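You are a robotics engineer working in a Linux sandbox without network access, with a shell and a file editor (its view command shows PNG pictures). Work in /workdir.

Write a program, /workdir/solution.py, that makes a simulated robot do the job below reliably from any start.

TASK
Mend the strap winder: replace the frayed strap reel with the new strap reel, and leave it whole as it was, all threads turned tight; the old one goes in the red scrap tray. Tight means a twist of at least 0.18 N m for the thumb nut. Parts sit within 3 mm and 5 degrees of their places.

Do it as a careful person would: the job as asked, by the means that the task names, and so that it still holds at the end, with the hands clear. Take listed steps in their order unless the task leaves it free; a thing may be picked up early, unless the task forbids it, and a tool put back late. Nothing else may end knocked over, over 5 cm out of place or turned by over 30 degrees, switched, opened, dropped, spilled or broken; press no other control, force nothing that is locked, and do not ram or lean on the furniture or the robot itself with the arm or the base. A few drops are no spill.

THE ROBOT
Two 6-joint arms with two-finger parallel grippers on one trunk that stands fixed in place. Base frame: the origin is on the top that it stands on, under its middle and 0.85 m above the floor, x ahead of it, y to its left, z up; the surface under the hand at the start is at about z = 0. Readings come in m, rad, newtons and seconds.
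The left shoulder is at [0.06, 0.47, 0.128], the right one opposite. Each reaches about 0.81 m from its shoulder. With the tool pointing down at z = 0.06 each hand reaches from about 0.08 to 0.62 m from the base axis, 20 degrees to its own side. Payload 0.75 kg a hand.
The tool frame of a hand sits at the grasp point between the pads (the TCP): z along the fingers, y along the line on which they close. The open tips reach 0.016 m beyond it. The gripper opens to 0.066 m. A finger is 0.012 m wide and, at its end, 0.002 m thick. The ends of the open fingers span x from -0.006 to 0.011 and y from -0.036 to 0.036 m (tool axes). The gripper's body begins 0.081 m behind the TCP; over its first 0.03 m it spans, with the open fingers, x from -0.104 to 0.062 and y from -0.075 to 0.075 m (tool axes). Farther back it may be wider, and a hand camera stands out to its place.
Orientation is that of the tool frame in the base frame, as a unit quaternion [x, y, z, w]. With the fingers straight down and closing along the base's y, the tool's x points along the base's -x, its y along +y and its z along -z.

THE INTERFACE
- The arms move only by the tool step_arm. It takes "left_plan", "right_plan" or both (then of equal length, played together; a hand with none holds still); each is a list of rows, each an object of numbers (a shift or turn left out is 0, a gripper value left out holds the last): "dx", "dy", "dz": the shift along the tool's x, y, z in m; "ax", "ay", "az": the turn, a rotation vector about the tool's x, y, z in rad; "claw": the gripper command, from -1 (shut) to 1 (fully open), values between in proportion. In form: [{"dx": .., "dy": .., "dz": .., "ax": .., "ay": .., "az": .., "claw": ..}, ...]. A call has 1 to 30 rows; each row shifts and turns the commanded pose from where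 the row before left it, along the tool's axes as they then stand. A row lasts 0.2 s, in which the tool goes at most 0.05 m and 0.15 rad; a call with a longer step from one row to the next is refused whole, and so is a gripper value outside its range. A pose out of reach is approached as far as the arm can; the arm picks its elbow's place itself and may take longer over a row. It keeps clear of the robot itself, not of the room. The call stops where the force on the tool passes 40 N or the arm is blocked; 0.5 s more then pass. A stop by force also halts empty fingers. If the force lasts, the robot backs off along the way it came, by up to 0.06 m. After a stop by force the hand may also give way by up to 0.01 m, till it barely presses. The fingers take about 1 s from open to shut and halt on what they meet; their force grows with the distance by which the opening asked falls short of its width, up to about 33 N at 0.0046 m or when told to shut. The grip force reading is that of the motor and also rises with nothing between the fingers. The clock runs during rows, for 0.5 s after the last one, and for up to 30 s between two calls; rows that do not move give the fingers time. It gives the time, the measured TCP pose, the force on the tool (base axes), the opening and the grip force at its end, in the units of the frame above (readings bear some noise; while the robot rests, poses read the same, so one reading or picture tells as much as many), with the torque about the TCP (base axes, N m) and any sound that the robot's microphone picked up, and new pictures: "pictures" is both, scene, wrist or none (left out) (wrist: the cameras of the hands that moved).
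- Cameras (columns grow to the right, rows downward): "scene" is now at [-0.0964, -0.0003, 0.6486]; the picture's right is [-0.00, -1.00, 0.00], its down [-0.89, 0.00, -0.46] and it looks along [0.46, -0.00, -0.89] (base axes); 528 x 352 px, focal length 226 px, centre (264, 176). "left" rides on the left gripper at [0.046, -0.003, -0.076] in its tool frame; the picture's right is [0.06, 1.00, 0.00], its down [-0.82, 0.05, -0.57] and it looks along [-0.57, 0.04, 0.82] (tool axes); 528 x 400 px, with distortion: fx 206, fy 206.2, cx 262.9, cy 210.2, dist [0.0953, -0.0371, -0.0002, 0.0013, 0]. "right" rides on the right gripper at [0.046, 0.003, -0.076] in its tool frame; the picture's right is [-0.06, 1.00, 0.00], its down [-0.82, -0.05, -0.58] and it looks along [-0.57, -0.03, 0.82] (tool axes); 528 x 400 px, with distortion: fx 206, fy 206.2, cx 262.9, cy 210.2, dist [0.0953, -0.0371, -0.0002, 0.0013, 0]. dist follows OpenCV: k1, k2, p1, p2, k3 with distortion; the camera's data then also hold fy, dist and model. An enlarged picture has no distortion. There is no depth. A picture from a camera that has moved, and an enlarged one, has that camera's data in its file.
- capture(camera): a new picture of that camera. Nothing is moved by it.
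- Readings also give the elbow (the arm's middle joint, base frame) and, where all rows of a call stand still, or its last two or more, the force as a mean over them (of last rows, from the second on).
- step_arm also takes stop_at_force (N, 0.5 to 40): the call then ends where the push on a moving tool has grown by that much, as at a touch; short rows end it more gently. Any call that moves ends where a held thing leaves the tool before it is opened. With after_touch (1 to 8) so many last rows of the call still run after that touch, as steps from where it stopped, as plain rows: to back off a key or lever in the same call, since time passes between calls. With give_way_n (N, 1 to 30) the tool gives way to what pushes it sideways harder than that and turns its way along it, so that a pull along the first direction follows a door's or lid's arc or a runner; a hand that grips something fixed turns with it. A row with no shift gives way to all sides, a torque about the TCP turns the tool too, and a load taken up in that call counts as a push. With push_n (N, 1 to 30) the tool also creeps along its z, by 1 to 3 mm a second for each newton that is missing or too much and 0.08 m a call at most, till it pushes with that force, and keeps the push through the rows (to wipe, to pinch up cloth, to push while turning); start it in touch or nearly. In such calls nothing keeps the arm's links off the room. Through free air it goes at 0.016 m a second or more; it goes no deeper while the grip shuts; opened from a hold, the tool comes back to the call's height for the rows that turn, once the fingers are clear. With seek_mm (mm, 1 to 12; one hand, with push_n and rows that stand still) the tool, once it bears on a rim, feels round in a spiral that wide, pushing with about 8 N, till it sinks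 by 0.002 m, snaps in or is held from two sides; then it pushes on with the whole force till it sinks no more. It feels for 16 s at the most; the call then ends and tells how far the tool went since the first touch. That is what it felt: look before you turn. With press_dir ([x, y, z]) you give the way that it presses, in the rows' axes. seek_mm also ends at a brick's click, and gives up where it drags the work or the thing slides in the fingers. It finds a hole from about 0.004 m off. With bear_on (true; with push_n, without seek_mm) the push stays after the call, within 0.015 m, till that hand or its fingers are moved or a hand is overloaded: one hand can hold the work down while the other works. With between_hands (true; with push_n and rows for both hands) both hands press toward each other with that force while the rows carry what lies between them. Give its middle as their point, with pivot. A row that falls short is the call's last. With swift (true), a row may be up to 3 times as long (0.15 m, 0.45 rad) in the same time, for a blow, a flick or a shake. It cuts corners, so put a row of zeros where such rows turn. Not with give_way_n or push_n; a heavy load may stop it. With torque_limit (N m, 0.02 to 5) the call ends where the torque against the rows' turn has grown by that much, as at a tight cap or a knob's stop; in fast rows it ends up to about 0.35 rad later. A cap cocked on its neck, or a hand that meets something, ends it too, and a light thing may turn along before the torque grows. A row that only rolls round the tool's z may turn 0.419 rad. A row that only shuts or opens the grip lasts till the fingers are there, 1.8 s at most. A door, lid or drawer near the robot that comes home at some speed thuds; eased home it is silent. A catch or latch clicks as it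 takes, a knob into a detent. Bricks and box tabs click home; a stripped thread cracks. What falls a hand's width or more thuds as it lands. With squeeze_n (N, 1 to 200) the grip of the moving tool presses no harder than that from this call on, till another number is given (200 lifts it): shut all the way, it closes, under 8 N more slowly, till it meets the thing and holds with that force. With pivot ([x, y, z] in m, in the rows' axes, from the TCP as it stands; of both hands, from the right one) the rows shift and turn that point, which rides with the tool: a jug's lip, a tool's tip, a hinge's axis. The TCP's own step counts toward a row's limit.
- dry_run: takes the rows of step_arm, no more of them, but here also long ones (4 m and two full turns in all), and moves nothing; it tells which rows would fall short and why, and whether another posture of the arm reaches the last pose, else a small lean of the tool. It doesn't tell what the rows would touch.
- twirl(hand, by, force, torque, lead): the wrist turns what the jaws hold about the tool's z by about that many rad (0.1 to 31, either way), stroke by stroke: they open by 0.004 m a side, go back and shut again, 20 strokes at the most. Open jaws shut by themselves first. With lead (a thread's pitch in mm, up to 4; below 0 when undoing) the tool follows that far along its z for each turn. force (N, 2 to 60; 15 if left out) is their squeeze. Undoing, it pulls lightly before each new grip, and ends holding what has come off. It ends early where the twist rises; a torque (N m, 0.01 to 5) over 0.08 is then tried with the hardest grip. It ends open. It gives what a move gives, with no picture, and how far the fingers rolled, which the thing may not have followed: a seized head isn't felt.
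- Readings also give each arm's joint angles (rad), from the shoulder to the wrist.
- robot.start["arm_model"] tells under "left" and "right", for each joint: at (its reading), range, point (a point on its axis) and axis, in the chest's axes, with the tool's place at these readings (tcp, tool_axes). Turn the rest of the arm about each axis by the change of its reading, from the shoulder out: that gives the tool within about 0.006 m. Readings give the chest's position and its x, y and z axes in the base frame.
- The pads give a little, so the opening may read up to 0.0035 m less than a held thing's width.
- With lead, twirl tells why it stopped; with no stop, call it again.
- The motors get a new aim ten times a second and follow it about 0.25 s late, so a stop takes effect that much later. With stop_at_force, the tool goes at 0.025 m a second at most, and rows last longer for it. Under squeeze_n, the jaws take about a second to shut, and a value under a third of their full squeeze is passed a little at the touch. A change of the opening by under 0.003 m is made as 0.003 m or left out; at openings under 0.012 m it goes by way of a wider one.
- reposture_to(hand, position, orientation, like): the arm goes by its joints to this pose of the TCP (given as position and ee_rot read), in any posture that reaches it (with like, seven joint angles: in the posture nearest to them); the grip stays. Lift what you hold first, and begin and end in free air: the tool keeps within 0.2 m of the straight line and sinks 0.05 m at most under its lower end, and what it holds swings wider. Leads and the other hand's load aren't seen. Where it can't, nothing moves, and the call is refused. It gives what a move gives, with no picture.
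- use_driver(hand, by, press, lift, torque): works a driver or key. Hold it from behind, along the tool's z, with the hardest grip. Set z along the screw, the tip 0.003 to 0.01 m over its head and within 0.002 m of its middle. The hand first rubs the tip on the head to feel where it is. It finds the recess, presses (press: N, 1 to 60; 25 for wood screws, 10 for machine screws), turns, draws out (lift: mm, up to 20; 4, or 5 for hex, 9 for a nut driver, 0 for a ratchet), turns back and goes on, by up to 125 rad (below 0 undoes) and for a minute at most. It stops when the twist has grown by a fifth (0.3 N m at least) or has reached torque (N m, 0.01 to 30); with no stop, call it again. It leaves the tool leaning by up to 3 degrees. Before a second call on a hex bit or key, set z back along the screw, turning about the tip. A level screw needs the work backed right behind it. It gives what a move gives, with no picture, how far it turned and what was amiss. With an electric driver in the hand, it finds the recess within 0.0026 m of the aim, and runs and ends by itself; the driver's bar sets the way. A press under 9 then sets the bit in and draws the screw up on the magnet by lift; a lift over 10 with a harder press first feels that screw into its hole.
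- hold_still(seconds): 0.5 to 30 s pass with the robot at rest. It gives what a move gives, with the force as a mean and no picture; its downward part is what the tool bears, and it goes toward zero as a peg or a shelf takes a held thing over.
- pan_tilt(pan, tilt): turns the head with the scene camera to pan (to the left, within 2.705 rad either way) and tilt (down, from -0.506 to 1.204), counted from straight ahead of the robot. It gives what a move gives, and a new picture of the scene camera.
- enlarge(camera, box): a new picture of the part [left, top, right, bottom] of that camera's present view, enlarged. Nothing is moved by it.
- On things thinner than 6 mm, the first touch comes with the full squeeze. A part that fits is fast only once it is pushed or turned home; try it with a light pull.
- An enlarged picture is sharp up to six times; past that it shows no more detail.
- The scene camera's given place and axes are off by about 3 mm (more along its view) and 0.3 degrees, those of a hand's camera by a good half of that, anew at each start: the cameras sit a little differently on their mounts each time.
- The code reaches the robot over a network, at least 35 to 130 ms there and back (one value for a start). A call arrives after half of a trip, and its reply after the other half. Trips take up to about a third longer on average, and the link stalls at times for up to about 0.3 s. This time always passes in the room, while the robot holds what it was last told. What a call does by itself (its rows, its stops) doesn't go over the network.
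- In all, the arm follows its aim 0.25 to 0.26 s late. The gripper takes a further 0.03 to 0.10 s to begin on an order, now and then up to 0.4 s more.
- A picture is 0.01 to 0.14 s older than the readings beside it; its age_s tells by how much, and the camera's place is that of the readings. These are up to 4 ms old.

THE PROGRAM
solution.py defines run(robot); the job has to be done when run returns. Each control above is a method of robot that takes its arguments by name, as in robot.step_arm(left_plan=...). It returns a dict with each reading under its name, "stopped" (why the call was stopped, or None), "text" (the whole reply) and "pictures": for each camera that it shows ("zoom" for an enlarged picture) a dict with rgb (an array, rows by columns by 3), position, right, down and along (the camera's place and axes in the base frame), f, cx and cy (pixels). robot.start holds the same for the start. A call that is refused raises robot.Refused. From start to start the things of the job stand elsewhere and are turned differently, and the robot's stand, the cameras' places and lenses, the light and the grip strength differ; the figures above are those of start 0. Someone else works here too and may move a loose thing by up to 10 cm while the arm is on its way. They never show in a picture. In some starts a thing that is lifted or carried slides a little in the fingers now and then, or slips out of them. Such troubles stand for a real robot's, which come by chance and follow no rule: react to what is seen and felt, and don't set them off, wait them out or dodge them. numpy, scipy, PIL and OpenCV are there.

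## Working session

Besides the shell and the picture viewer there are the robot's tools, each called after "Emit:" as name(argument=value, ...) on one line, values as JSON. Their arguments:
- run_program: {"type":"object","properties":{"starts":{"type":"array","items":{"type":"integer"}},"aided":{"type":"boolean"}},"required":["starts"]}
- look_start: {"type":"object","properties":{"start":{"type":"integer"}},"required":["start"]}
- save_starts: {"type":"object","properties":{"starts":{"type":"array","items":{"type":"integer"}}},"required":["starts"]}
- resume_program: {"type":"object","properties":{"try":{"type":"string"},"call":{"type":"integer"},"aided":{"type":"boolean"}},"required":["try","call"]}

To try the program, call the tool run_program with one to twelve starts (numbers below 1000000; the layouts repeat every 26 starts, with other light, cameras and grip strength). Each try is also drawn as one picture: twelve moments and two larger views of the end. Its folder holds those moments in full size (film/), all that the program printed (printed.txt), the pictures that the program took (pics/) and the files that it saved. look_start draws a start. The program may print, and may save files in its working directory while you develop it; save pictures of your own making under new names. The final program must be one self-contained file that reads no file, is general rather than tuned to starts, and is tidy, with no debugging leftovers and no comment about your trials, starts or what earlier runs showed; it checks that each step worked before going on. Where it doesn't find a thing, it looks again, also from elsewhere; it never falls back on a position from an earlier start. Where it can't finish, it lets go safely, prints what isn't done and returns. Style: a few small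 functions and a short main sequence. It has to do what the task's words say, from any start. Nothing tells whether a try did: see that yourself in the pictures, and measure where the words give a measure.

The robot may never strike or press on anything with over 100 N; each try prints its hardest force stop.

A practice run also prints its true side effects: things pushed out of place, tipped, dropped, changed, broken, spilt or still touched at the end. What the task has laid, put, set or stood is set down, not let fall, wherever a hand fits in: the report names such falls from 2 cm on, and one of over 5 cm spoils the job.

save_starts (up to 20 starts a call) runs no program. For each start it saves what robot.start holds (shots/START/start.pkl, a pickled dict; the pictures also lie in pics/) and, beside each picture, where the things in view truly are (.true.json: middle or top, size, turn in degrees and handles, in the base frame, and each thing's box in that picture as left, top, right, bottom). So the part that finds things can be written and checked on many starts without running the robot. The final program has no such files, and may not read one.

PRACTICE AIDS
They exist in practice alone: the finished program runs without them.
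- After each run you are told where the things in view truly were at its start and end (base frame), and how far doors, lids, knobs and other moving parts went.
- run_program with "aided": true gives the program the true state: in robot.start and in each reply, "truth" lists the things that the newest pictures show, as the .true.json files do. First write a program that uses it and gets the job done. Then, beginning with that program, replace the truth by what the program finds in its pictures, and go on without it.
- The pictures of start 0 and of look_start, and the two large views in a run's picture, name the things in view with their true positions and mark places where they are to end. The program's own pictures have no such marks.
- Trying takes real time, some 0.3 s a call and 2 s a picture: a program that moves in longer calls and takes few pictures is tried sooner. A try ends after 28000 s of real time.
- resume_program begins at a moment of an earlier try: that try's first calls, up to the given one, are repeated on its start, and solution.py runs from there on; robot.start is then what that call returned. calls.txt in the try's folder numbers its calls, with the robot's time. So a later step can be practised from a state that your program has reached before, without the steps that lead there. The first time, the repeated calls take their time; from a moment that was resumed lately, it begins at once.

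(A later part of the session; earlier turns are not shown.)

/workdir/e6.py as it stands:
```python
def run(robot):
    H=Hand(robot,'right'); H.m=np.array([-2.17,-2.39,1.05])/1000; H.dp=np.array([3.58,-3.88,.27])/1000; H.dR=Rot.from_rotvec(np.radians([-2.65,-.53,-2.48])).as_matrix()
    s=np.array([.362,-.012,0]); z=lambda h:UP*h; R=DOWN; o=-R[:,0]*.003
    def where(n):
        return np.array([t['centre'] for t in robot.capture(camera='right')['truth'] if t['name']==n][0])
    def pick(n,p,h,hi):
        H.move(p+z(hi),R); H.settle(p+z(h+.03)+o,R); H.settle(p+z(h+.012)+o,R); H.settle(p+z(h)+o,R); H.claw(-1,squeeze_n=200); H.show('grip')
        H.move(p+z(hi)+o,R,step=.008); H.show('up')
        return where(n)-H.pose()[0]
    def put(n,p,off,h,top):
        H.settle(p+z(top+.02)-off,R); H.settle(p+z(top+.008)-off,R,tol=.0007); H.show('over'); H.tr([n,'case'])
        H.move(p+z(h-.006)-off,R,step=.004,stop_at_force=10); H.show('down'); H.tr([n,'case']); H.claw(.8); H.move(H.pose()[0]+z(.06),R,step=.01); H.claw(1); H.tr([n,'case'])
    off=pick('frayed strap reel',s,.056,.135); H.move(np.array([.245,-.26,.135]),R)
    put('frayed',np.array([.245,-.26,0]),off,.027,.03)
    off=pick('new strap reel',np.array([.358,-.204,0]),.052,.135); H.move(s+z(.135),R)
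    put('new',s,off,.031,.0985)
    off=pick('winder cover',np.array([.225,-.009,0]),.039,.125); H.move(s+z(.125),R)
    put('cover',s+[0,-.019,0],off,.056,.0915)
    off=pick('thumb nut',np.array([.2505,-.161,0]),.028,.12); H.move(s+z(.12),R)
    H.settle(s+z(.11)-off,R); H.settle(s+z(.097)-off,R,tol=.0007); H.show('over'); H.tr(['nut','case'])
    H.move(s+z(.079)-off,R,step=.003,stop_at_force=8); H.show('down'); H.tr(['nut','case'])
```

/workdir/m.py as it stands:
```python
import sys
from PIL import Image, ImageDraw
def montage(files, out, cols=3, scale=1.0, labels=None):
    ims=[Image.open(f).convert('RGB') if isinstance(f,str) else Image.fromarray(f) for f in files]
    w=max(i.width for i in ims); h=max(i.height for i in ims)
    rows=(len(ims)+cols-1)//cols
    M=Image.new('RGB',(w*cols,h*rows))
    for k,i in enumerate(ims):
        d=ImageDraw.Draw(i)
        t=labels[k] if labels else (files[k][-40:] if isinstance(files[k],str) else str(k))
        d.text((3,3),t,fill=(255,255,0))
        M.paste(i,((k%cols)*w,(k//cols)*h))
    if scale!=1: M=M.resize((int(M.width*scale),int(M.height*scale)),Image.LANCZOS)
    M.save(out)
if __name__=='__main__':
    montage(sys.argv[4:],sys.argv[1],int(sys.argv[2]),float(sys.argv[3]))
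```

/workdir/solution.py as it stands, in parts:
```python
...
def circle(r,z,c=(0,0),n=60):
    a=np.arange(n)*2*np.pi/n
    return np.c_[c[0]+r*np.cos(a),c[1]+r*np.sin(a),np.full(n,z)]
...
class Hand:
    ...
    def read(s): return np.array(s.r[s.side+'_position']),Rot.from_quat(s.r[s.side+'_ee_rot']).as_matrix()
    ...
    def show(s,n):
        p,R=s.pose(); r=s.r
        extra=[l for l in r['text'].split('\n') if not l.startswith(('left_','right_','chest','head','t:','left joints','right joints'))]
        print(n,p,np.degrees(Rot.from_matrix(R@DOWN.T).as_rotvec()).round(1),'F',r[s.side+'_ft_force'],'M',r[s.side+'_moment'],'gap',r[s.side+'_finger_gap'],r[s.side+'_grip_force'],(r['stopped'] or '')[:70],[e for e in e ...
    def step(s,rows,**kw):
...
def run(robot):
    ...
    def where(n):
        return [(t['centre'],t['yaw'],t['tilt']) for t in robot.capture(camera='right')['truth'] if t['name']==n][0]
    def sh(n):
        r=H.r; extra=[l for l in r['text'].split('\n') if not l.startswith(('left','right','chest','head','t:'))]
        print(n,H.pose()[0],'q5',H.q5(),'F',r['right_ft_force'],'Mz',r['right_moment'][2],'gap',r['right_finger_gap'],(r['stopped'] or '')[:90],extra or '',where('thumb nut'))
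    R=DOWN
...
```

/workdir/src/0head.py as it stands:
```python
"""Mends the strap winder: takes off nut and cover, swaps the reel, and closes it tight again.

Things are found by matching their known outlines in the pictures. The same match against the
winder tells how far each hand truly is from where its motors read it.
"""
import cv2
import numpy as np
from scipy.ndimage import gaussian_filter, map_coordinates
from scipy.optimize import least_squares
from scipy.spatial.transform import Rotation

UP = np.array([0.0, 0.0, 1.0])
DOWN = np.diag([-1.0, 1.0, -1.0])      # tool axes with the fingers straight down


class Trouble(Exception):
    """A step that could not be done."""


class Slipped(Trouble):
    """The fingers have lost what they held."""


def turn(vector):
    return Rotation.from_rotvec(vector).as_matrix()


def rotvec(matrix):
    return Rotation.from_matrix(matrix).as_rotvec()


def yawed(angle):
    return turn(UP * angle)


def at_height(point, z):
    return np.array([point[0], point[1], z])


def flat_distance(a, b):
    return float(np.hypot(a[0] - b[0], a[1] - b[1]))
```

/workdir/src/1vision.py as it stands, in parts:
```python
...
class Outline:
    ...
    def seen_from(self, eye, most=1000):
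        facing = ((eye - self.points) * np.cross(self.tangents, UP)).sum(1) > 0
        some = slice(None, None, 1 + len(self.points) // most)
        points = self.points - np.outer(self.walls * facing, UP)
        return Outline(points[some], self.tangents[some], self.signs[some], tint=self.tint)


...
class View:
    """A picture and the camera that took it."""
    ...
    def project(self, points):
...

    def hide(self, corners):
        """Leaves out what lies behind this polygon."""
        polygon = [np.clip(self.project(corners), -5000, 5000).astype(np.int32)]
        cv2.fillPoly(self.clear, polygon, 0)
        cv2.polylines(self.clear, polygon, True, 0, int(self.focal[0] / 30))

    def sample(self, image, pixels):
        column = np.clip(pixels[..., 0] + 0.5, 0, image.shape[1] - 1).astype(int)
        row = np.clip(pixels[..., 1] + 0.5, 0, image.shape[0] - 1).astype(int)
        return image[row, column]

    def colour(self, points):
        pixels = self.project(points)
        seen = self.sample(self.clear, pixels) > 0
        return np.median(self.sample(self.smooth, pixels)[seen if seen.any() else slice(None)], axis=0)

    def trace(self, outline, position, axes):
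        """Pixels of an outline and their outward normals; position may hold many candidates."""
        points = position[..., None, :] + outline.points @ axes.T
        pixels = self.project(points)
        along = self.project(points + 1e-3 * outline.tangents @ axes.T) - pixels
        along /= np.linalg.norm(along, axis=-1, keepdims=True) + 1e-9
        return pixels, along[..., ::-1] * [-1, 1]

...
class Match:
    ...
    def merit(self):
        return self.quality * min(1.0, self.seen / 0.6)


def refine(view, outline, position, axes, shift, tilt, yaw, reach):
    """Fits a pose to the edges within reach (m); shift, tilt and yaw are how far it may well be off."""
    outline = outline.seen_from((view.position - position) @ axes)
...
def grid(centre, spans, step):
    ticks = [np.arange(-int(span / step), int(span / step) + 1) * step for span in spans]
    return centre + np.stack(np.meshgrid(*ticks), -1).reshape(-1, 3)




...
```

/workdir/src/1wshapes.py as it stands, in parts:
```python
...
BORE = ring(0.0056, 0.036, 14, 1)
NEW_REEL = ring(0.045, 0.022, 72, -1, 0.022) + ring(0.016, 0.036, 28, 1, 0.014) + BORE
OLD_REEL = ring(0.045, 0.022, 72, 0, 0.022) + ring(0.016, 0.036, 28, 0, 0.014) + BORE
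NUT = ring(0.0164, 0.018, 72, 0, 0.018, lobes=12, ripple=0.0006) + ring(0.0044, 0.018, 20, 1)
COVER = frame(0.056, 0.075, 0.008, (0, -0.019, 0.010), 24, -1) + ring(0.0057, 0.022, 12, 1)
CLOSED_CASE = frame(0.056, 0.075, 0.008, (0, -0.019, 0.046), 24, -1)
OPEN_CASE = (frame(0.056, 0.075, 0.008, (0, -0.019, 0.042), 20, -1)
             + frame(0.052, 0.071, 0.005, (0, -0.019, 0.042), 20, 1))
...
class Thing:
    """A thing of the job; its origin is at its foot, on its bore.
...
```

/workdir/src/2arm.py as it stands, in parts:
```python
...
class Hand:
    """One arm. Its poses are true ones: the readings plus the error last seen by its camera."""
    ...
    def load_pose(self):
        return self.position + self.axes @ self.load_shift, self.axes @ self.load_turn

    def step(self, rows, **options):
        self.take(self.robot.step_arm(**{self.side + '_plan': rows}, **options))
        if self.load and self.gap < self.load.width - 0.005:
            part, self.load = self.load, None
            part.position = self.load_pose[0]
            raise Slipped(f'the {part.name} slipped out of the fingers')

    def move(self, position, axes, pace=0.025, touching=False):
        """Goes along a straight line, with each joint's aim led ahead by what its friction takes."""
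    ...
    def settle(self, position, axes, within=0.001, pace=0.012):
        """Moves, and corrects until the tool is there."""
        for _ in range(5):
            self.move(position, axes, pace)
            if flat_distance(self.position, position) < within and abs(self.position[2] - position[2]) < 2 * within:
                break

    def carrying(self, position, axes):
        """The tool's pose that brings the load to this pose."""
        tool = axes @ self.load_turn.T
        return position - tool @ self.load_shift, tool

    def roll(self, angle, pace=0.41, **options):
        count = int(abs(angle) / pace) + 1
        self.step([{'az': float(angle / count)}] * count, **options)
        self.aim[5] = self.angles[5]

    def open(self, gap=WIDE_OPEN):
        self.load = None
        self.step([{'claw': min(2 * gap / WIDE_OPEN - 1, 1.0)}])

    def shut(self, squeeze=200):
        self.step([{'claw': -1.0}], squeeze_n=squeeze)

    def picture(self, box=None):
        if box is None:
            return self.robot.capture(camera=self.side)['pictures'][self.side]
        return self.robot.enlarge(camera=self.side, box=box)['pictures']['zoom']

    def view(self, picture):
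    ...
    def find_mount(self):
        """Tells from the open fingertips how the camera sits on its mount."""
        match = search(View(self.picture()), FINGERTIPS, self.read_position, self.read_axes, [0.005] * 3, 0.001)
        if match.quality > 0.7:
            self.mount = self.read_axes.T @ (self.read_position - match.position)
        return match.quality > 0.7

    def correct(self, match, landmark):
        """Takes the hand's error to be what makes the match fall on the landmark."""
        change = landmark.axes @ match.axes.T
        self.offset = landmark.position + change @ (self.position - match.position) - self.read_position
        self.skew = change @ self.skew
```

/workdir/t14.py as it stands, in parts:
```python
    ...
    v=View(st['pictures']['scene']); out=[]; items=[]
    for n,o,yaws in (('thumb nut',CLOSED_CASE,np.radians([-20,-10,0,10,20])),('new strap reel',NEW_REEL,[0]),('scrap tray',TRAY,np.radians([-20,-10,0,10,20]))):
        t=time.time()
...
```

```bash
cd /workdir && python3 - <<'EOF'
s=open('src/1vision.py').read()
a=s.index('    def hide(self'); b=s.index('    def sample(')
s=s[:a]+'''    def hide(self, points):
        """Leaves out what lies behind the body with these corners."""
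        hull = [cv2.convexHull(np.clip(self.project(points), -5000, 5000).astype(np.int32))]
        cv2.fillPoly(self.clear, hull, 0)
        cv2.polylines(self.clear, hull, True, 0, int(self.focal[0] / 30))

'''+s[b:]
a=s.index('    def colour('); b=s.index('    def trace(')
s=s[:a]+s[b:]
s=s.replace('''        return self.quality * min(1.0, self.seen / 0.6)
''','''        return self.quality * min(1.0, self.seen / 0.6)

    def __bool__(self):
        return bool(self.quality > 0.65 and self.seen > 0.25)
''')
open('src/1vision.py','w').write(s)
s=open('src/2arm.py').read()
s=s.replace('''        if match.quality > 0.7:
            self.mount = self.read_axes.T @ (self.read_position - match.position)
        return match.quality > 0.7
''','''        if match:
            self.mount = self.read_axes.T @ (self.read_position - match.position)
        return bool(match)
''')
s=s.replace('''    def picture(self, box=None):
        if box is None:
            return self.robot.capture(camera=self.side)['pictures'][self.side]
        return self.robot.enlarge(camera=self.side, box=box)['pictures']['zoom']
''','''    def picture(self):
        return self.robot.capture(camera=self.side)['pictures'][self.side]
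''')
open('src/2arm.py','w').write(s)
EOF
cat > src/3job.py <<'EOF'


# ---------------------------------------------------------------- the bench

TRAVEL = 0.137                  # height of the TCP on its way, where a load clears the stud
WORK_AREA = np.array([0.32, -0.1, BOARD_TOP]), (0.2, 0.42, 0.0)
ROLL = 2.85                     # rad that the wrist rolls either way in a stroke
TIGHT = 0.30                    # N m that the nut gets; 0.18 is asked


class Bench:
    """The robot and what it knows of the things."""

    def __init__(self, robot):
        self.robot, self.left, self.right = robot, Hand(robot, 'left'), Hand(robot, 'right')
        askew, reel = np.radians([0, -4, 4]), dict(room=(0.047, 0.047), width=0.031, grip=0.040, seat=0.004)
        self.winder = Thing('winder', CLOSED_CASE, (0.07, 0.089), -0.019, askew, keyed=True)
        self.tray = Thing('scrap tray', TRAY, (0.063, 0.07), 0.0, askew, keyed=True)
        self.cover = Thing('cover', COVER, (0.056, 0.075), -0.019, askew, True, 0.043, 0.0285, 0.036)
        self.nut = Thing('thumb nut', NUT, (0.025, 0.05), 0.0, np.radians([0, -10, 10]), False, 0.0325, 0.021, 0.058)
        self.old_reel, self.new_reel = Thing('frayed reel', OLD_REEL, **reel), Thing('new reel', NEW_REEL, **reel)
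        self.overview = None

    def seat(self, part):
        return self.winder.position + UP * part.seat

    def heading(self, hand, position):
        """The yaw that keeps the gripper's long side away from what stands around the board."""
        if hand is self.left:
            return self.winder.axes @ yawed(np.pi)
        near_end = ((position - self.winder.position) @ self.winder.axes)[1] < BOARD[0, 1] + 0.045
        return self.winder.axes @ yawed(np.pi / 2 if near_end else 0.0)


def rise(hand):
    if hand.position[2] < TRAVEL - 0.015:
        hand.move(at_height(hand.position, TRAVEL), hand.axes, 0.012)


def travel(hand, position, axes, height=TRAVEL):
    rise(hand)
    hand.move(at_height(position, height), axes)


def rest(bench, hand):
    position = np.array([0.2, 0.35 if hand is bench.left else -0.35, 0.25])
    if flat_distance(hand.position, position) > 0.03:
        travel(hand, position, yawed(np.pi if hand is bench.left else 0.0) @ DOWN, position[2])


# ---------------------------------------------------------------- finding

def scene_view(bench, centre, spans):
    corners = bench.overview.project(centre + (np.array(spans) + 0.07) * np.array(list(product((-1, 1), (-1, 1), (0, 1)))))
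    size = bench.overview.rgb.shape[1::-1]
    box = np.clip([corners.min(0), corners.max(0)], 0, size).astype(int).ravel().tolist()
    return View(bench.robot.enlarge(camera='scene', box=box)['pictures']['zoom'])


def lookouts(bench, hand, centre, spans):
    """Views of a region: from the head, again with the hands out of the way, then from a hand."""
    yield scene_view(bench, centre, spans)
    rest(bench, bench.left)
    rest(bench, bench.right)
    yield scene_view(bench, centre, spans)
    for aside in (0.0, -0.08, 0.08):
        travel(hand, np.array([0.3, (0.2 if hand is bench.left else -0.2) + aside]), DOWN, 0.3)
        yield hand.view(hand.picture())


def find(bench, hand, thing, centre, spans):
    yaws = np.radians(np.arange(-30, 31, 10)) if thing.keyed else [0.0]
    for view in lookouts(bench, hand, centre, spans):
        match = search(view, thing.outline, centre, np.eye(3), spans, 0.008 if thing.keyed else 0.004, yaws, count=8)
        if match:
            thing.position, thing.axes = match.position, match.axes
            return
    raise Trouble(f'the {thing.name} was not found')


def without_yaw(thing, axes, reference):
    """Of a round thing's turn only the tilt counts."""
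    return axes if thing.keyed else turn(np.cross(reference[:, 2], axes[:, 2])) @ reference


def align(hand, landmark, picture, span=0.008):
    """Corrects the hand by where its camera sees the landmark."""
    view = hand.view(picture)
    if hand.load:
        position, axes = hand.load_pose
        edge = hand.load.outline.points
        view.hide(position + np.vstack([edge, edge * [1, 1, 0]]) @ axes.T)
    match = search(view, landmark.outline, landmark.position, landmark.axes, (span, span, span / 2), span / 5,
                   landmark.yaws, tilt=2 * span)
    if match:
        hand.correct(match, landmark)
    return bool(match)


def sight(bench, hand, part, span):
    """Looks for a part within span of where it is thought to be."""
    picture = hand.picture()
    if hand is bench.right and flat_distance(hand.position, bench.winder.position) < 0.02:
        align(hand, bench.winder, picture)
    match = search(hand.view(picture), part.outline, part.position, part.axes, (span, span, 0.005), 0.0025,
                   part.yaws, tilt=0.02)
    if match:
        part.position, part.axes = match.position, without_yaw(part, match.axes, np.eye(3))
    return bool(match)


def inspect(hand, picture):
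    """Sees how the load sits in the fingers."""
    position, axes = hand.load_pose
    match = search(hand.view(picture), hand.load.outline, position, axes, [0.008] * 3, 0.002, hand.load.yaws, tilt=0.03)
    if match:
        hand.load_shift = hand.axes.T @ (match.position - hand.position)
        hand.load_turn = hand.axes.T @ without_yaw(hand.load, match.axes, axes)
    return bool(match)


def calibrate(bench, hand, landmark):
    """Brings a hand over a landmark and learns its error there."""
    for height in (0.16, 0.18, 0.17):
        axes = bench.heading(hand, landmark.position) @ DOWN
        travel(hand, landmark.position - [0.01, 0, 0], axes, height)
        if align(hand, landmark, hand.picture(), 0.03):
            travel(hand, landmark.position, axes)
            if align(hand, landmark, hand.picture()):
                return
        find(bench, hand, landmark, at_height(landmark.position, BOARD_TOP), (0.13, 0.13, 0.0))
    raise Trouble(f'the {hand.side} hand did not see the {landmark.name}')


def survey(bench):
    for hand in (bench.left, bench.right):
        mounted = hand.find_mount()
        rest(bench, hand)
        if not mounted:
            hand.find_mount()
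    bench.overview = View(bench.robot.pan_tilt(pan=0.0, tilt=1.05)['pictures']['scene'])
    for hand, thing in ((bench.right, bench.winder), (bench.right, bench.new_reel), (bench.left, bench.tray)):
        find(bench, hand, thing, *WORK_AREA)
    for part in (bench.nut, bench.cover, bench.old_reel):
        part.position, part.axes = bench.seat(part), bench.winder.axes
    calibrate(bench, bench.right, bench.winder)


# ---------------------------------------------------------------- where to put parts aside

def free_spot(bench, part, taken, hands):
    """The free place nearest the winder that the hands reach, fairly on the board or well off it."""
    winder = bench.winder
    local = grid(np.zeros(3), (0.26, 0.26, 0.0), 0.005)
    spots = winder.position + local @ winder.axes.T
    cost = np.linalg.norm(local, axis=1)
    for thing, position in taken:
        apart = np.abs((spots - position) @ winder.axes + [0, part.middle - thing.middle, 0])[:, :2]
        cost += 50 * np.maximum(0.012 - (apart - part.room - thing.room).max(1), 0)
    for hand in hands:
        reach = np.linalg.norm((spots - hand.chain.points[0])[:, :2], axis=1)
        cost += 20 * np.maximum(np.maximum(0.24 - reach, reach - 0.55), 0)
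    middle = local[:, :2] + [0, part.middle]
    on_board = np.minimum(middle - BOARD[0], BOARD[1] - middle).min(1) > 0.022
    off_board = middle[:, 0] + part.room[0] + 0.01 < BOARD[0, 0]
    best = np.argmin(np.where(on_board | off_board, cost, np.inf))
    return at_height(spots[best], BOARD_TOP if on_board[best] else 0.0)


def parking_spot(bench, part):
    """A place for this part that leaves room for those that come off after it."""
    order = [bench.nut, bench.cover, bench.old_reel]
    index = order.index(part)
    taken = [(thing, thing.position) for thing in [bench.winder, bench.tray, bench.new_reel] + order[:index]]
    for other in order[index:][::-1]:
        hands = [bench.right, bench.left] if other is bench.old_reel else [bench.right]
        taken.append((other, free_spot(bench, other, taken, hands)))
    return taken[-1][1]


# ---------------------------------------------------------------- handling

def grip_position(part, axes):
    """Where the TCP goes: the pads' middle lies a little along the tool's x."""
    return part.position + UP * part.grip - 0.0025 * axes[:, 0]


def pick(bench, hand, part):
    for _ in range(4):
        heading = part.axes if part.keyed else bench.heading(hand, part.position)
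        axes = yawed(rotvec(heading)[2]) @ DOWN
        travel(hand, part.position, axes)
        if not sight(bench, hand, part, 0.035):
            find(bench, hand, part, at_height(part.position, BOARD_TOP), (0.13, 0.13, 0.0))
            continue
        hand.open(part.width + 0.022)
        hand.move(grip_position(part, axes) + UP * 0.024, axes, 0.015)
        if not sight(bench, hand, part, 0.008):
            continue
        hand.settle(grip_position(part, axes), axes, 0.0015, 0.006)
        hand.shut()
        if abs(hand.gap - part.width) < 0.003:
            hand.load, hand.load_shift = part, hand.axes.T @ (part.position - hand.position)
            hand.load_turn = hand.axes.T @ (part.axes if part.keyed else heading)
            return
        hand.open(part.width + 0.022)
    raise Trouble(f'the {part.name} could not be gripped')


def carry(hand, position, axes):
    """Brings the load over a position, and sees how it then sits in the fingers."""
    rise(hand)
    travel(hand, *hand.carrying(position, axes))
    if not inspect(hand, hand.picture()):
        raise Trouble(f'the {hand.load.name} does not sit right in the fingers')


def lower(hand, position, axes):
    """Lowers the load to this pose until something bears it; tells how far above the pose that is."""
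    for _ in range(16):
        height = hand.load_pose[0][2]
        step = np.clip(height - position[2] - 0.003, 0.005, 0.012)
        hand.move(*hand.carrying(at_height(position, height - step), axes), 0.003, touching=True)
        if height - hand.load_pose[0][2] < 0.001:
            break
    return hand.load_pose[0][2] - position[2]


def let_go(hand):
    part = hand.load
    hand.move(hand.position, hand.axes)
    part.position, part.axes = hand.load_pose
    hand.open(part.width + 0.02)
    rise(hand)


def set_down(bench, hand, spot):
    axes = bench.heading(hand, spot)
    carry(hand, spot, axes)
    hand.settle(*hand.carrying(spot + UP * 0.035, axes), 0.002)
    if lower(hand, spot, axes) > 0.008:
        raise Trouble(f'something is in the way of the {hand.load.name}')
    let_go(hand)


def slip_over_stud(bench, hand):
    """Brings the load's bore over the stud's tip, by sight and by touch."""
    tip, axes = bench.winder.position + UP * STUD_TIP, bench.winder.axes
    carry(hand, tip, axes)
    for attempt in range(10):
        aside = 0.0005 * max(attempt - 2, 0) * np.array([np.cos(2.4 * attempt), np.sin(2.4 * attempt), 0])
        hand.move(*hand.carrying(tip + aside + UP * 0.005, axes), 0.008)
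        picture = hand.picture()
        inspect(hand, picture)
        if hand.load is not bench.cover:
            align(hand, bench.winder, picture)
        hand.settle(*hand.carrying(tip + aside + UP * 0.003, axes), 0.0006)
        if lower(hand, at_height(tip + aside, bench.seat(hand.load)[2]), axes) < STUD_TIP - hand.load.seat - 0.004:
            return
    raise Trouble(f'the {hand.load.name} did not go over the stud')


def fit(bench, hand):
    """Slides the load down the stud to its seat."""
    seat, axes = bench.seat(hand.load), bench.winder.axes
    slip_over_stud(bench, hand)
    for degrees in (0, 1.5, -1.5, 3, -3, 0):
        if lower(hand, seat, axes @ yawed(np.radians(degrees))) < 0.002:
            return let_go(hand)
    raise Trouble(f'the {hand.load.name} did not go down to its seat')


def transfer(bench, hand, part, put):
    """Picks a part up and puts it somewhere; if it slips out, fetches it again."""
    for _ in range(4):
        try:
            pick(bench, hand, part)
            return put()
        except Slipped as slip:
            print(slip)
            hand.open()
    raise Trouble(f'the {part.name} kept slipping')


# ---------------------------------------------------------------- the nut

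def grip_nut(bench, start, squeeze):
    """Rolls the open hand to the start of a stroke and grips the nut on its stud."""
    hand, nut = bench.right, bench.nut
    hand.roll(start - hand.angles[5])
    axes = yawed(rotvec(hand.axes @ DOWN)[2]) @ DOWN
    position = grip_position(nut, axes)
    if flat_distance(hand.position, position) > 0.002 or abs(hand.position[2] - position[2]) > 0.002:
        hand.settle(position, axes, 0.0015, 0.006)
    hand.shut(squeeze)
    if abs(hand.gap - nut.width) > 0.003:
        raise Trouble('the thumb nut is not between the fingers')


def reach_nut(bench):
    hand, nut = bench.right, bench.nut
    axes = bench.winder.axes @ DOWN
    hand.open(nut.width + 0.018)
    hand.settle(grip_position(nut, axes) + UP * 0.022, axes)
    if not sight(bench, hand, nut, 0.008):
        raise Trouble('the thumb nut is not on its stud')


def unscrew(bench):
    """Turns the nut back until it stops rising."""
    hand, nut = bench.right, bench.nut
    for strokes in (7, 1, 2, 2, 2, 2):
        reach_nut(bench)
        height = nut.position[2]
        for _ in range(strokes):
            grip_nut(bench, ROLL, 30)
            hand.roll(-2 * ROLL)
            hand.open(nut.width + 0.018)
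            nut.position[2] += PITCH * ROLL / np.pi * 0.8
        hand.roll(-rotvec(hand.axes.T @ bench.winder.axes @ DOWN)[2] * 0 + 1.0 - hand.angles[5])
        reach_nut(bench)
        if nut.position[2] - height < 0.0005 and height > bench.seat(nut)[2] + 0.003:
            return
    raise Trouble('the thumb nut did not come off its thread')


def park(bench, part):
    spot = parking_spot(bench, part)
    transfer(bench, bench.right, part, lambda: set_down(bench, bench.right, spot))


def scrap(bench):
    rest(bench, bench.right)
    calibrate(bench, bench.left, bench.tray)
    transfer(bench, bench.left, bench.old_reel, lambda: set_down(bench, bench.left, bench.tray.position + UP * 0.004))
    rest(bench, bench.left)


def run(robot):
    bench = Bench(robot)
    hand = bench.right
    survey(bench)
    unscrew(bench)
    park(bench, bench.nut)
    park(bench, bench.cover)
    bench.winder.outline = OPEN_CASE
    park(bench, bench.old_reel)
    scrap(bench)
    transfer(bench, hand, bench.new_reel, lambda: fit(bench, hand))
    sight(bench, hand, bench.new_reel, 0.008)
    transfer(bench, hand, bench.cover, lambda: fit(bench, hand))
    bench.winder.outline = CLOSED_CASE
    transfer(bench, hand, bench.nut, lambda: slip_over_stud(bench, hand))
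EOF
sed -i 's/^import cv2$/from itertools import product\n\nimport cv2/' src/0head.py
cat > devlog.py <<'EOF'


# ---- development logging
import pickle as _pk, traceback as _tb, inspect as _ins
from PIL import Image as _Im, ImageDraw as _Dr
np.set_printoptions(precision=1, suppress=True, linewidth=200)
_T = []; _PICS = []; _S = {'t': 0, 'n': 0, 'truth': {}, 'depth': 0}
def _say(*a): _T.append(f"{_S['n']:4d} {_S['t']:6.1f} " + '  ' * _S['depth'] + ' '.join(str(x) for x in a))
class _Log:
    def __init__(self, robot):
        self._r = robot; self.start = robot.start; self.Refused = robot.Refused; self.log = []
        self._add('start', {}, robot.start)
    def _add(self, name, kw, r):
        d = {k: v for k, v in r.items() if k != 'pictures'}
        d['pictures'] = {c: {a: b for a, b in p.items() if a != 'rgb'} for c, p in r.get('pictures', {}).items()}
        self.log.append((name, kw, d)); _S['t'] = r.get('t', _S['t']); _S['n'] = len(self.log) - 1; _S['last'] = r if 't' in r else _S.get('last')
        if r.get('truth'): _S['truth'] = {t['name']: t for t in r['truth']}
        if r.get('stopped'): _say('STOP', r['stopped'][:150])
        extra = [l for l in r['text'].split('\n') if l and not l.startswith(('left', 'right', 'chest', 'head', 't:', 'stopped'))]
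        if extra and name == 'step_arm': _say('TEXT', extra)
    def __getattr__(self, name):
        f = getattr(self._r, name)
        def g(**kw):
            r = f(**kw); self._add(name, kw, r); return r
        return g
_NAMES = {id(v): k for k, v in list(globals().items()) if isinstance(v, Outline)}
_TRUE = {'NUT': ('thumb nut', .009), 'NEW_REEL': ('new strap reel', .018), 'OLD_REEL': ('frayed strap reel', .018), 'COVER': ('winder cover', .011),
         'OPEN_CASE': ('winder case', .036), 'CLOSED_CASE': ('winder case', .036), 'TRAY': ('scrap tray', .011)}
_search = search
def search(view, outline, position, axes, *a, **k):
    m = _search(view, outline, position, axes, *a, **k); name = _NAMES.get(id(outline), '?'); who = _ins.stack()[1].function
    t = _S['truth'].get(_TRUE.get(name, ('',))[0]); tt = ''
    if t: tt = f"true {(np.array(t['centre']) - [0, -.019 * ('CASE' in name or name == 'COVER'), _TRUE[name][1]]) * 1000} y{t['yaw']} t{t['tilt']}"
    _say('see', who, name, f'q{m.quality:.2f} s{m.seen:.2f}', 'at', m.position * 1000, 'd', (m.position - position) * 1000, 'rot', np.degrees(rotvec(m.axes @ axes.T)), tt, '' if m else 'FAIL')
    im = 255 * (view.rgb / 255) ** .8; im[view.clear == 0] = im[view.clear == 0] * .8 + [0, 0, 30]; im = im.astype(np.uint8).copy()
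    o = outline.seen_from((view.position - m.position) @ m.axes)
    for u in view.project(m.position + o.points @ m.axes.T):
        if np.all(np.abs(u) < 1e4): cv2.circle(im, (int(round(u[0] * 16)), int(round(u[1] * 16))), 14, (255, 0, 255) if m else (255, 255, 0), -1, cv2.LINE_AA, 4)
    cv2.putText(im, f"{_S['n']} {who} {name} {m.quality:.2f}", (4, 14), 0, .5, (0, 255, 255), 1, cv2.LINE_AA)
    _PICS.append((_S['n'], name, who, cv2.imencode('.jpg', im[..., ::-1])[1].tobytes()))
    _S.setdefault('searches', []).append((_S['n'], name, who, view.position, view.axes, position, axes, a, k, m.position, m.axes, m.quality, m.seen))
    return m
def _wrap(name):
    f = globals()[name]
    def g(*a, **k):
        _say(name, *[x.name if isinstance(x, Thing) else x.side if isinstance(x, Hand) else x * 1000 if isinstance(x, np.ndarray) and x.shape == (3,) else x if isinstance(x, (int, float)) else '' for x in a])
        _S['depth'] += 1
        try:
            r = f(*a, **k)
            if isinstance(r, float): _say('->', round(r * 1000, 1))
            return r
        finally: _S['depth'] -= 1
    globals()[name] = g
for _n in 'survey find calibrate pick carry lower let_go set_down slip_over_stud fit grip_nut unscrew park scrap run_down tighten screw_on check recover regrip put_in_tray'.split():
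    if _n in globals(): _wrap(_n)
_move = Hand.move
def _m(self, position, axes, *a, **k):
    try: _move(self, position, axes, *a, **k)
    finally: _say('mv', self.side[0], position * 1000, 'err', (self.position - position) * 1000, np.degrees(rotvec(self.axes @ axes.T)), 'F', np.array(_S['last'][self.side + '_ft_force']), 'gap', self.gap)
Hand.move = _m
_roll = Hand.roll
def _r(self, angle, *a, **k):
    q = self.angles[5]; _roll(self, angle, *a, **k); _say('roll', round(angle, 3), 'went', round(self.angles[5] - q, 3), 'Mz', self.twist, 'at', self.position * 1000, 'F', np.array(_S['last'][self.side + '_ft_force']), 'gap', self.gap)
Hand.roll = _r
_shut = Hand.shut
def _s(self, *a, **k):
    _shut(self, *a, **k); _say('shut', self.gap, _S['last'][self.side + '_grip_force'], 'Mz', self.twist, 'at', self.position * 1000)
Hand.shut = _s
_init = Bench.__init__
def _i(self, robot): _init(self, robot); _S['bench'] = self
Bench.__init__ = _i
_run = run
def run(robot):
    L = _Log(robot)
    try: _run(L)
    except Exception:
        _T.append(_tb.format_exc()); print(_tb.format_exc()[-400:])
    finally:
        _pk.dump((L.log, _PICS, _S.get('searches')), open('log.pkl', 'wb')); open('trace.txt', 'w').write('\n'.join(_T) + '\n')
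        b = _S['bench']
        _pk.dump({k: ({a: x for a, x in vars(v).items() if isinstance(x, np.ndarray)}) for k, v in vars(b).items() if isinstance(v, (Hand, Thing))}, open('state.pkl', 'wb'))
EOF
cat > mk.sh <<'EOF'
#!/bin/bash
cd /workdir && cat src/[0-9]*.py > final.py && cat final.py "$@" devlog.py > solution.py && python3 -c "exec(open('solution.py').read())" && wc -l final.py
EOF
cat > dbg.py <<'EOF'
import sys,pickle,glob,cv2,numpy as np
from m import montage
run=glob.glob(f'runs/{sys.argv[1]}*')[0]; P=pickle.load(open(run+'/log.pkl','rb'))[1]
sel=sys.argv[2:]
def want(p):
    return any((s.isdigit() and int(s)==p[0]) or s in (p[1],p[2]) or ('-' in s and int(s.split('-')[0])<=p[0]<=int(s.split('-')[1])) for s in sel)
ims=[cv2.imdecode(np.frombuffer(p[3],np.uint8),1)[...,::-1].copy() for p in P if want(p)][:12]
montage(ims,'v/a.png',min(3,len(ims)),labels=['']*len(ims)); print(len(ims))
EOF
chmod +x mk.sh; ./mk.sh
```

```text
785 final.py
```

Emit:
run_program(starts=[16], aided=true)

```text
start 16: the program ran to its end; ended at 300 s after 191 calls; force stops 9, the hardest at 50 N; side effects: winder reel old is still touched; picture: runs/013_start16/film.png
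truly, at the start (base frame, m): new strap reel middle [0.36, -0.204, 0.027], turned -36.0 degrees; winder cover middle [0.363, -0.03, 0.056], turned -90.0 degrees; thumb nut middle [0.363, -0.011, 0.076], turned -90.0 degrees; red scrap tray top [0.395, 0.17, 0.013], turned -90.0 degrees; stain spray trigger middle [0.503, 0.153, 0.183], turned to -0.0 degrees (shut 0.0, open 18.0); scrap tray middle [0.395, 0.17, 0.02], turned -90.0 degrees; winder case middle [0.363, -0.03, 0.045], turned -90.0 degrees; stain spray middle [0.535, 0.158, 0.118], turned -170.0 degrees; winder board middle [0.333, -0.03, 0.012], turned -90.0 degrees; rechargeable battery middle [0.498, -0.16, 0.025], turned -90.0 degrees; rechargeable battery middle [0.498, -0.22, 0.025], turned -90.0 degrees; rechargeable battery middle [0.51, -0.19, 0.025], turned -90.0 degrees; rechargeable battery middle [0.51, -0.13, 0.025], turned -90.0 degrees; grater drum middle [0.38, -0.43, 0.135], turned to 0.0 degrees (shut 0.0, open 360.0); soap flaker crank middle [0.293, -0.43, 0.098], turned to 0.0 degrees (shut 0.0, open 360.0); sprayer pump handle middle [0.63, 0.02, 0.241], slid to 0.0 (shut 0.0, open 0.09)
truly, at the end (base frame, m): new strap reel middle [0.36, -0.204, 0.027], turned -36.0 degrees; winder cover middle [0.223, -0.145, 0.02], turned -88.0 degrees; thumb nut middle [0.149, -0.005, 0.009], turned 2.0 degrees; frayed strap reel middle [0.238, -0.013, 0.027], turned -90.0 degrees; red scrap tray top [0.395, 0.17, 0.013], turned -90.0 degrees; winder board middle [0.333, -0.03, 0.012], turned -90.0 degrees; winder case middle [0.363, -0.031, 0.045], turned -89.0 degrees; soap flaker crank middle [0.293, -0.43, 0.098], turned to 0.0 degrees (shut 0.0, open 360.0); grater drum middle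 [0.38, -0.43, 0.135], turned to 0.0 degrees (shut 0.0, open 360.0); scrap tray middle [0.395, 0.17, 0.02], turned -90.0 degrees; flake drawer middle [0.371, -0.43, 0.027], slid to 0.0 (shut 0.0, open 0.08); rechargeable battery middle [0.51, -0.13, 0.025], turned -90.0 degrees; rechargeable battery middle [0.498, -0.16, 0.025], turned -90.0 degrees; rechargeable battery middle [0.51, -0.19, 0.025], turned -90.0 degrees; rechargeable battery middle [0.498, -0.22, 0.025], turned -90.0 degrees; stain spray trigger middle [0.503, 0.153, 0.183], turned to -0.0 degrees (shut 0.0, open 18.0)
truly, parts that move: stain spray trigger turns from 0 (shut) to 18 (open) degrees: -0 at the start, -0 to -0 on the way, -0 at the end; grater drum turns from 0 (shut) to 360 (open) degrees: 0 at the start, 0 to 0 on the way, 0 at the end; soap flaker crank turns from 0 (shut) to 360 (open) degrees: 0 at the start, 0 to 0 on the way, 0 at the end; sprayer pump handle slides from 0 (shut) to 90 (open) mm: 0 at the start, 0 to 0 on the way, 0 at the end; flake drawer slides from 0 (shut) to 80 (open) mm: 0 at the start, 0 to 0 on the way, 0 at the end; sprayer trigger button slides from 0 (shut) to 4 (open) mm: -0 at the start, -0 to -0 on the way, -0 at the end; first charger contact slides from 0 (shut) to 4 (open) mm: -0 at the start, -0 to -0 on the way, -0 at the end
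^^^^^^^^^^^^^^^^^^^^^^^^^^^^^^^^^^^^^^^^^^^^^^^^^^^^^^^^^^^^^^^^^^^^^^^^^^^^^^^^^^^^^^^
  File "solution.py", line 709, in transfer
    pick(bench, hand, part)
    ~~~~^^^^^^^^^^^^^^^^^^^
  File "solution.py", line 834, in g
    r = f(*a, **k)
  File "solution.py", line 639, in pick
    raise Trouble(f'the {part.name} could not be gripped')
<run_path>.Trouble: the frayed reel could not be gripped
```

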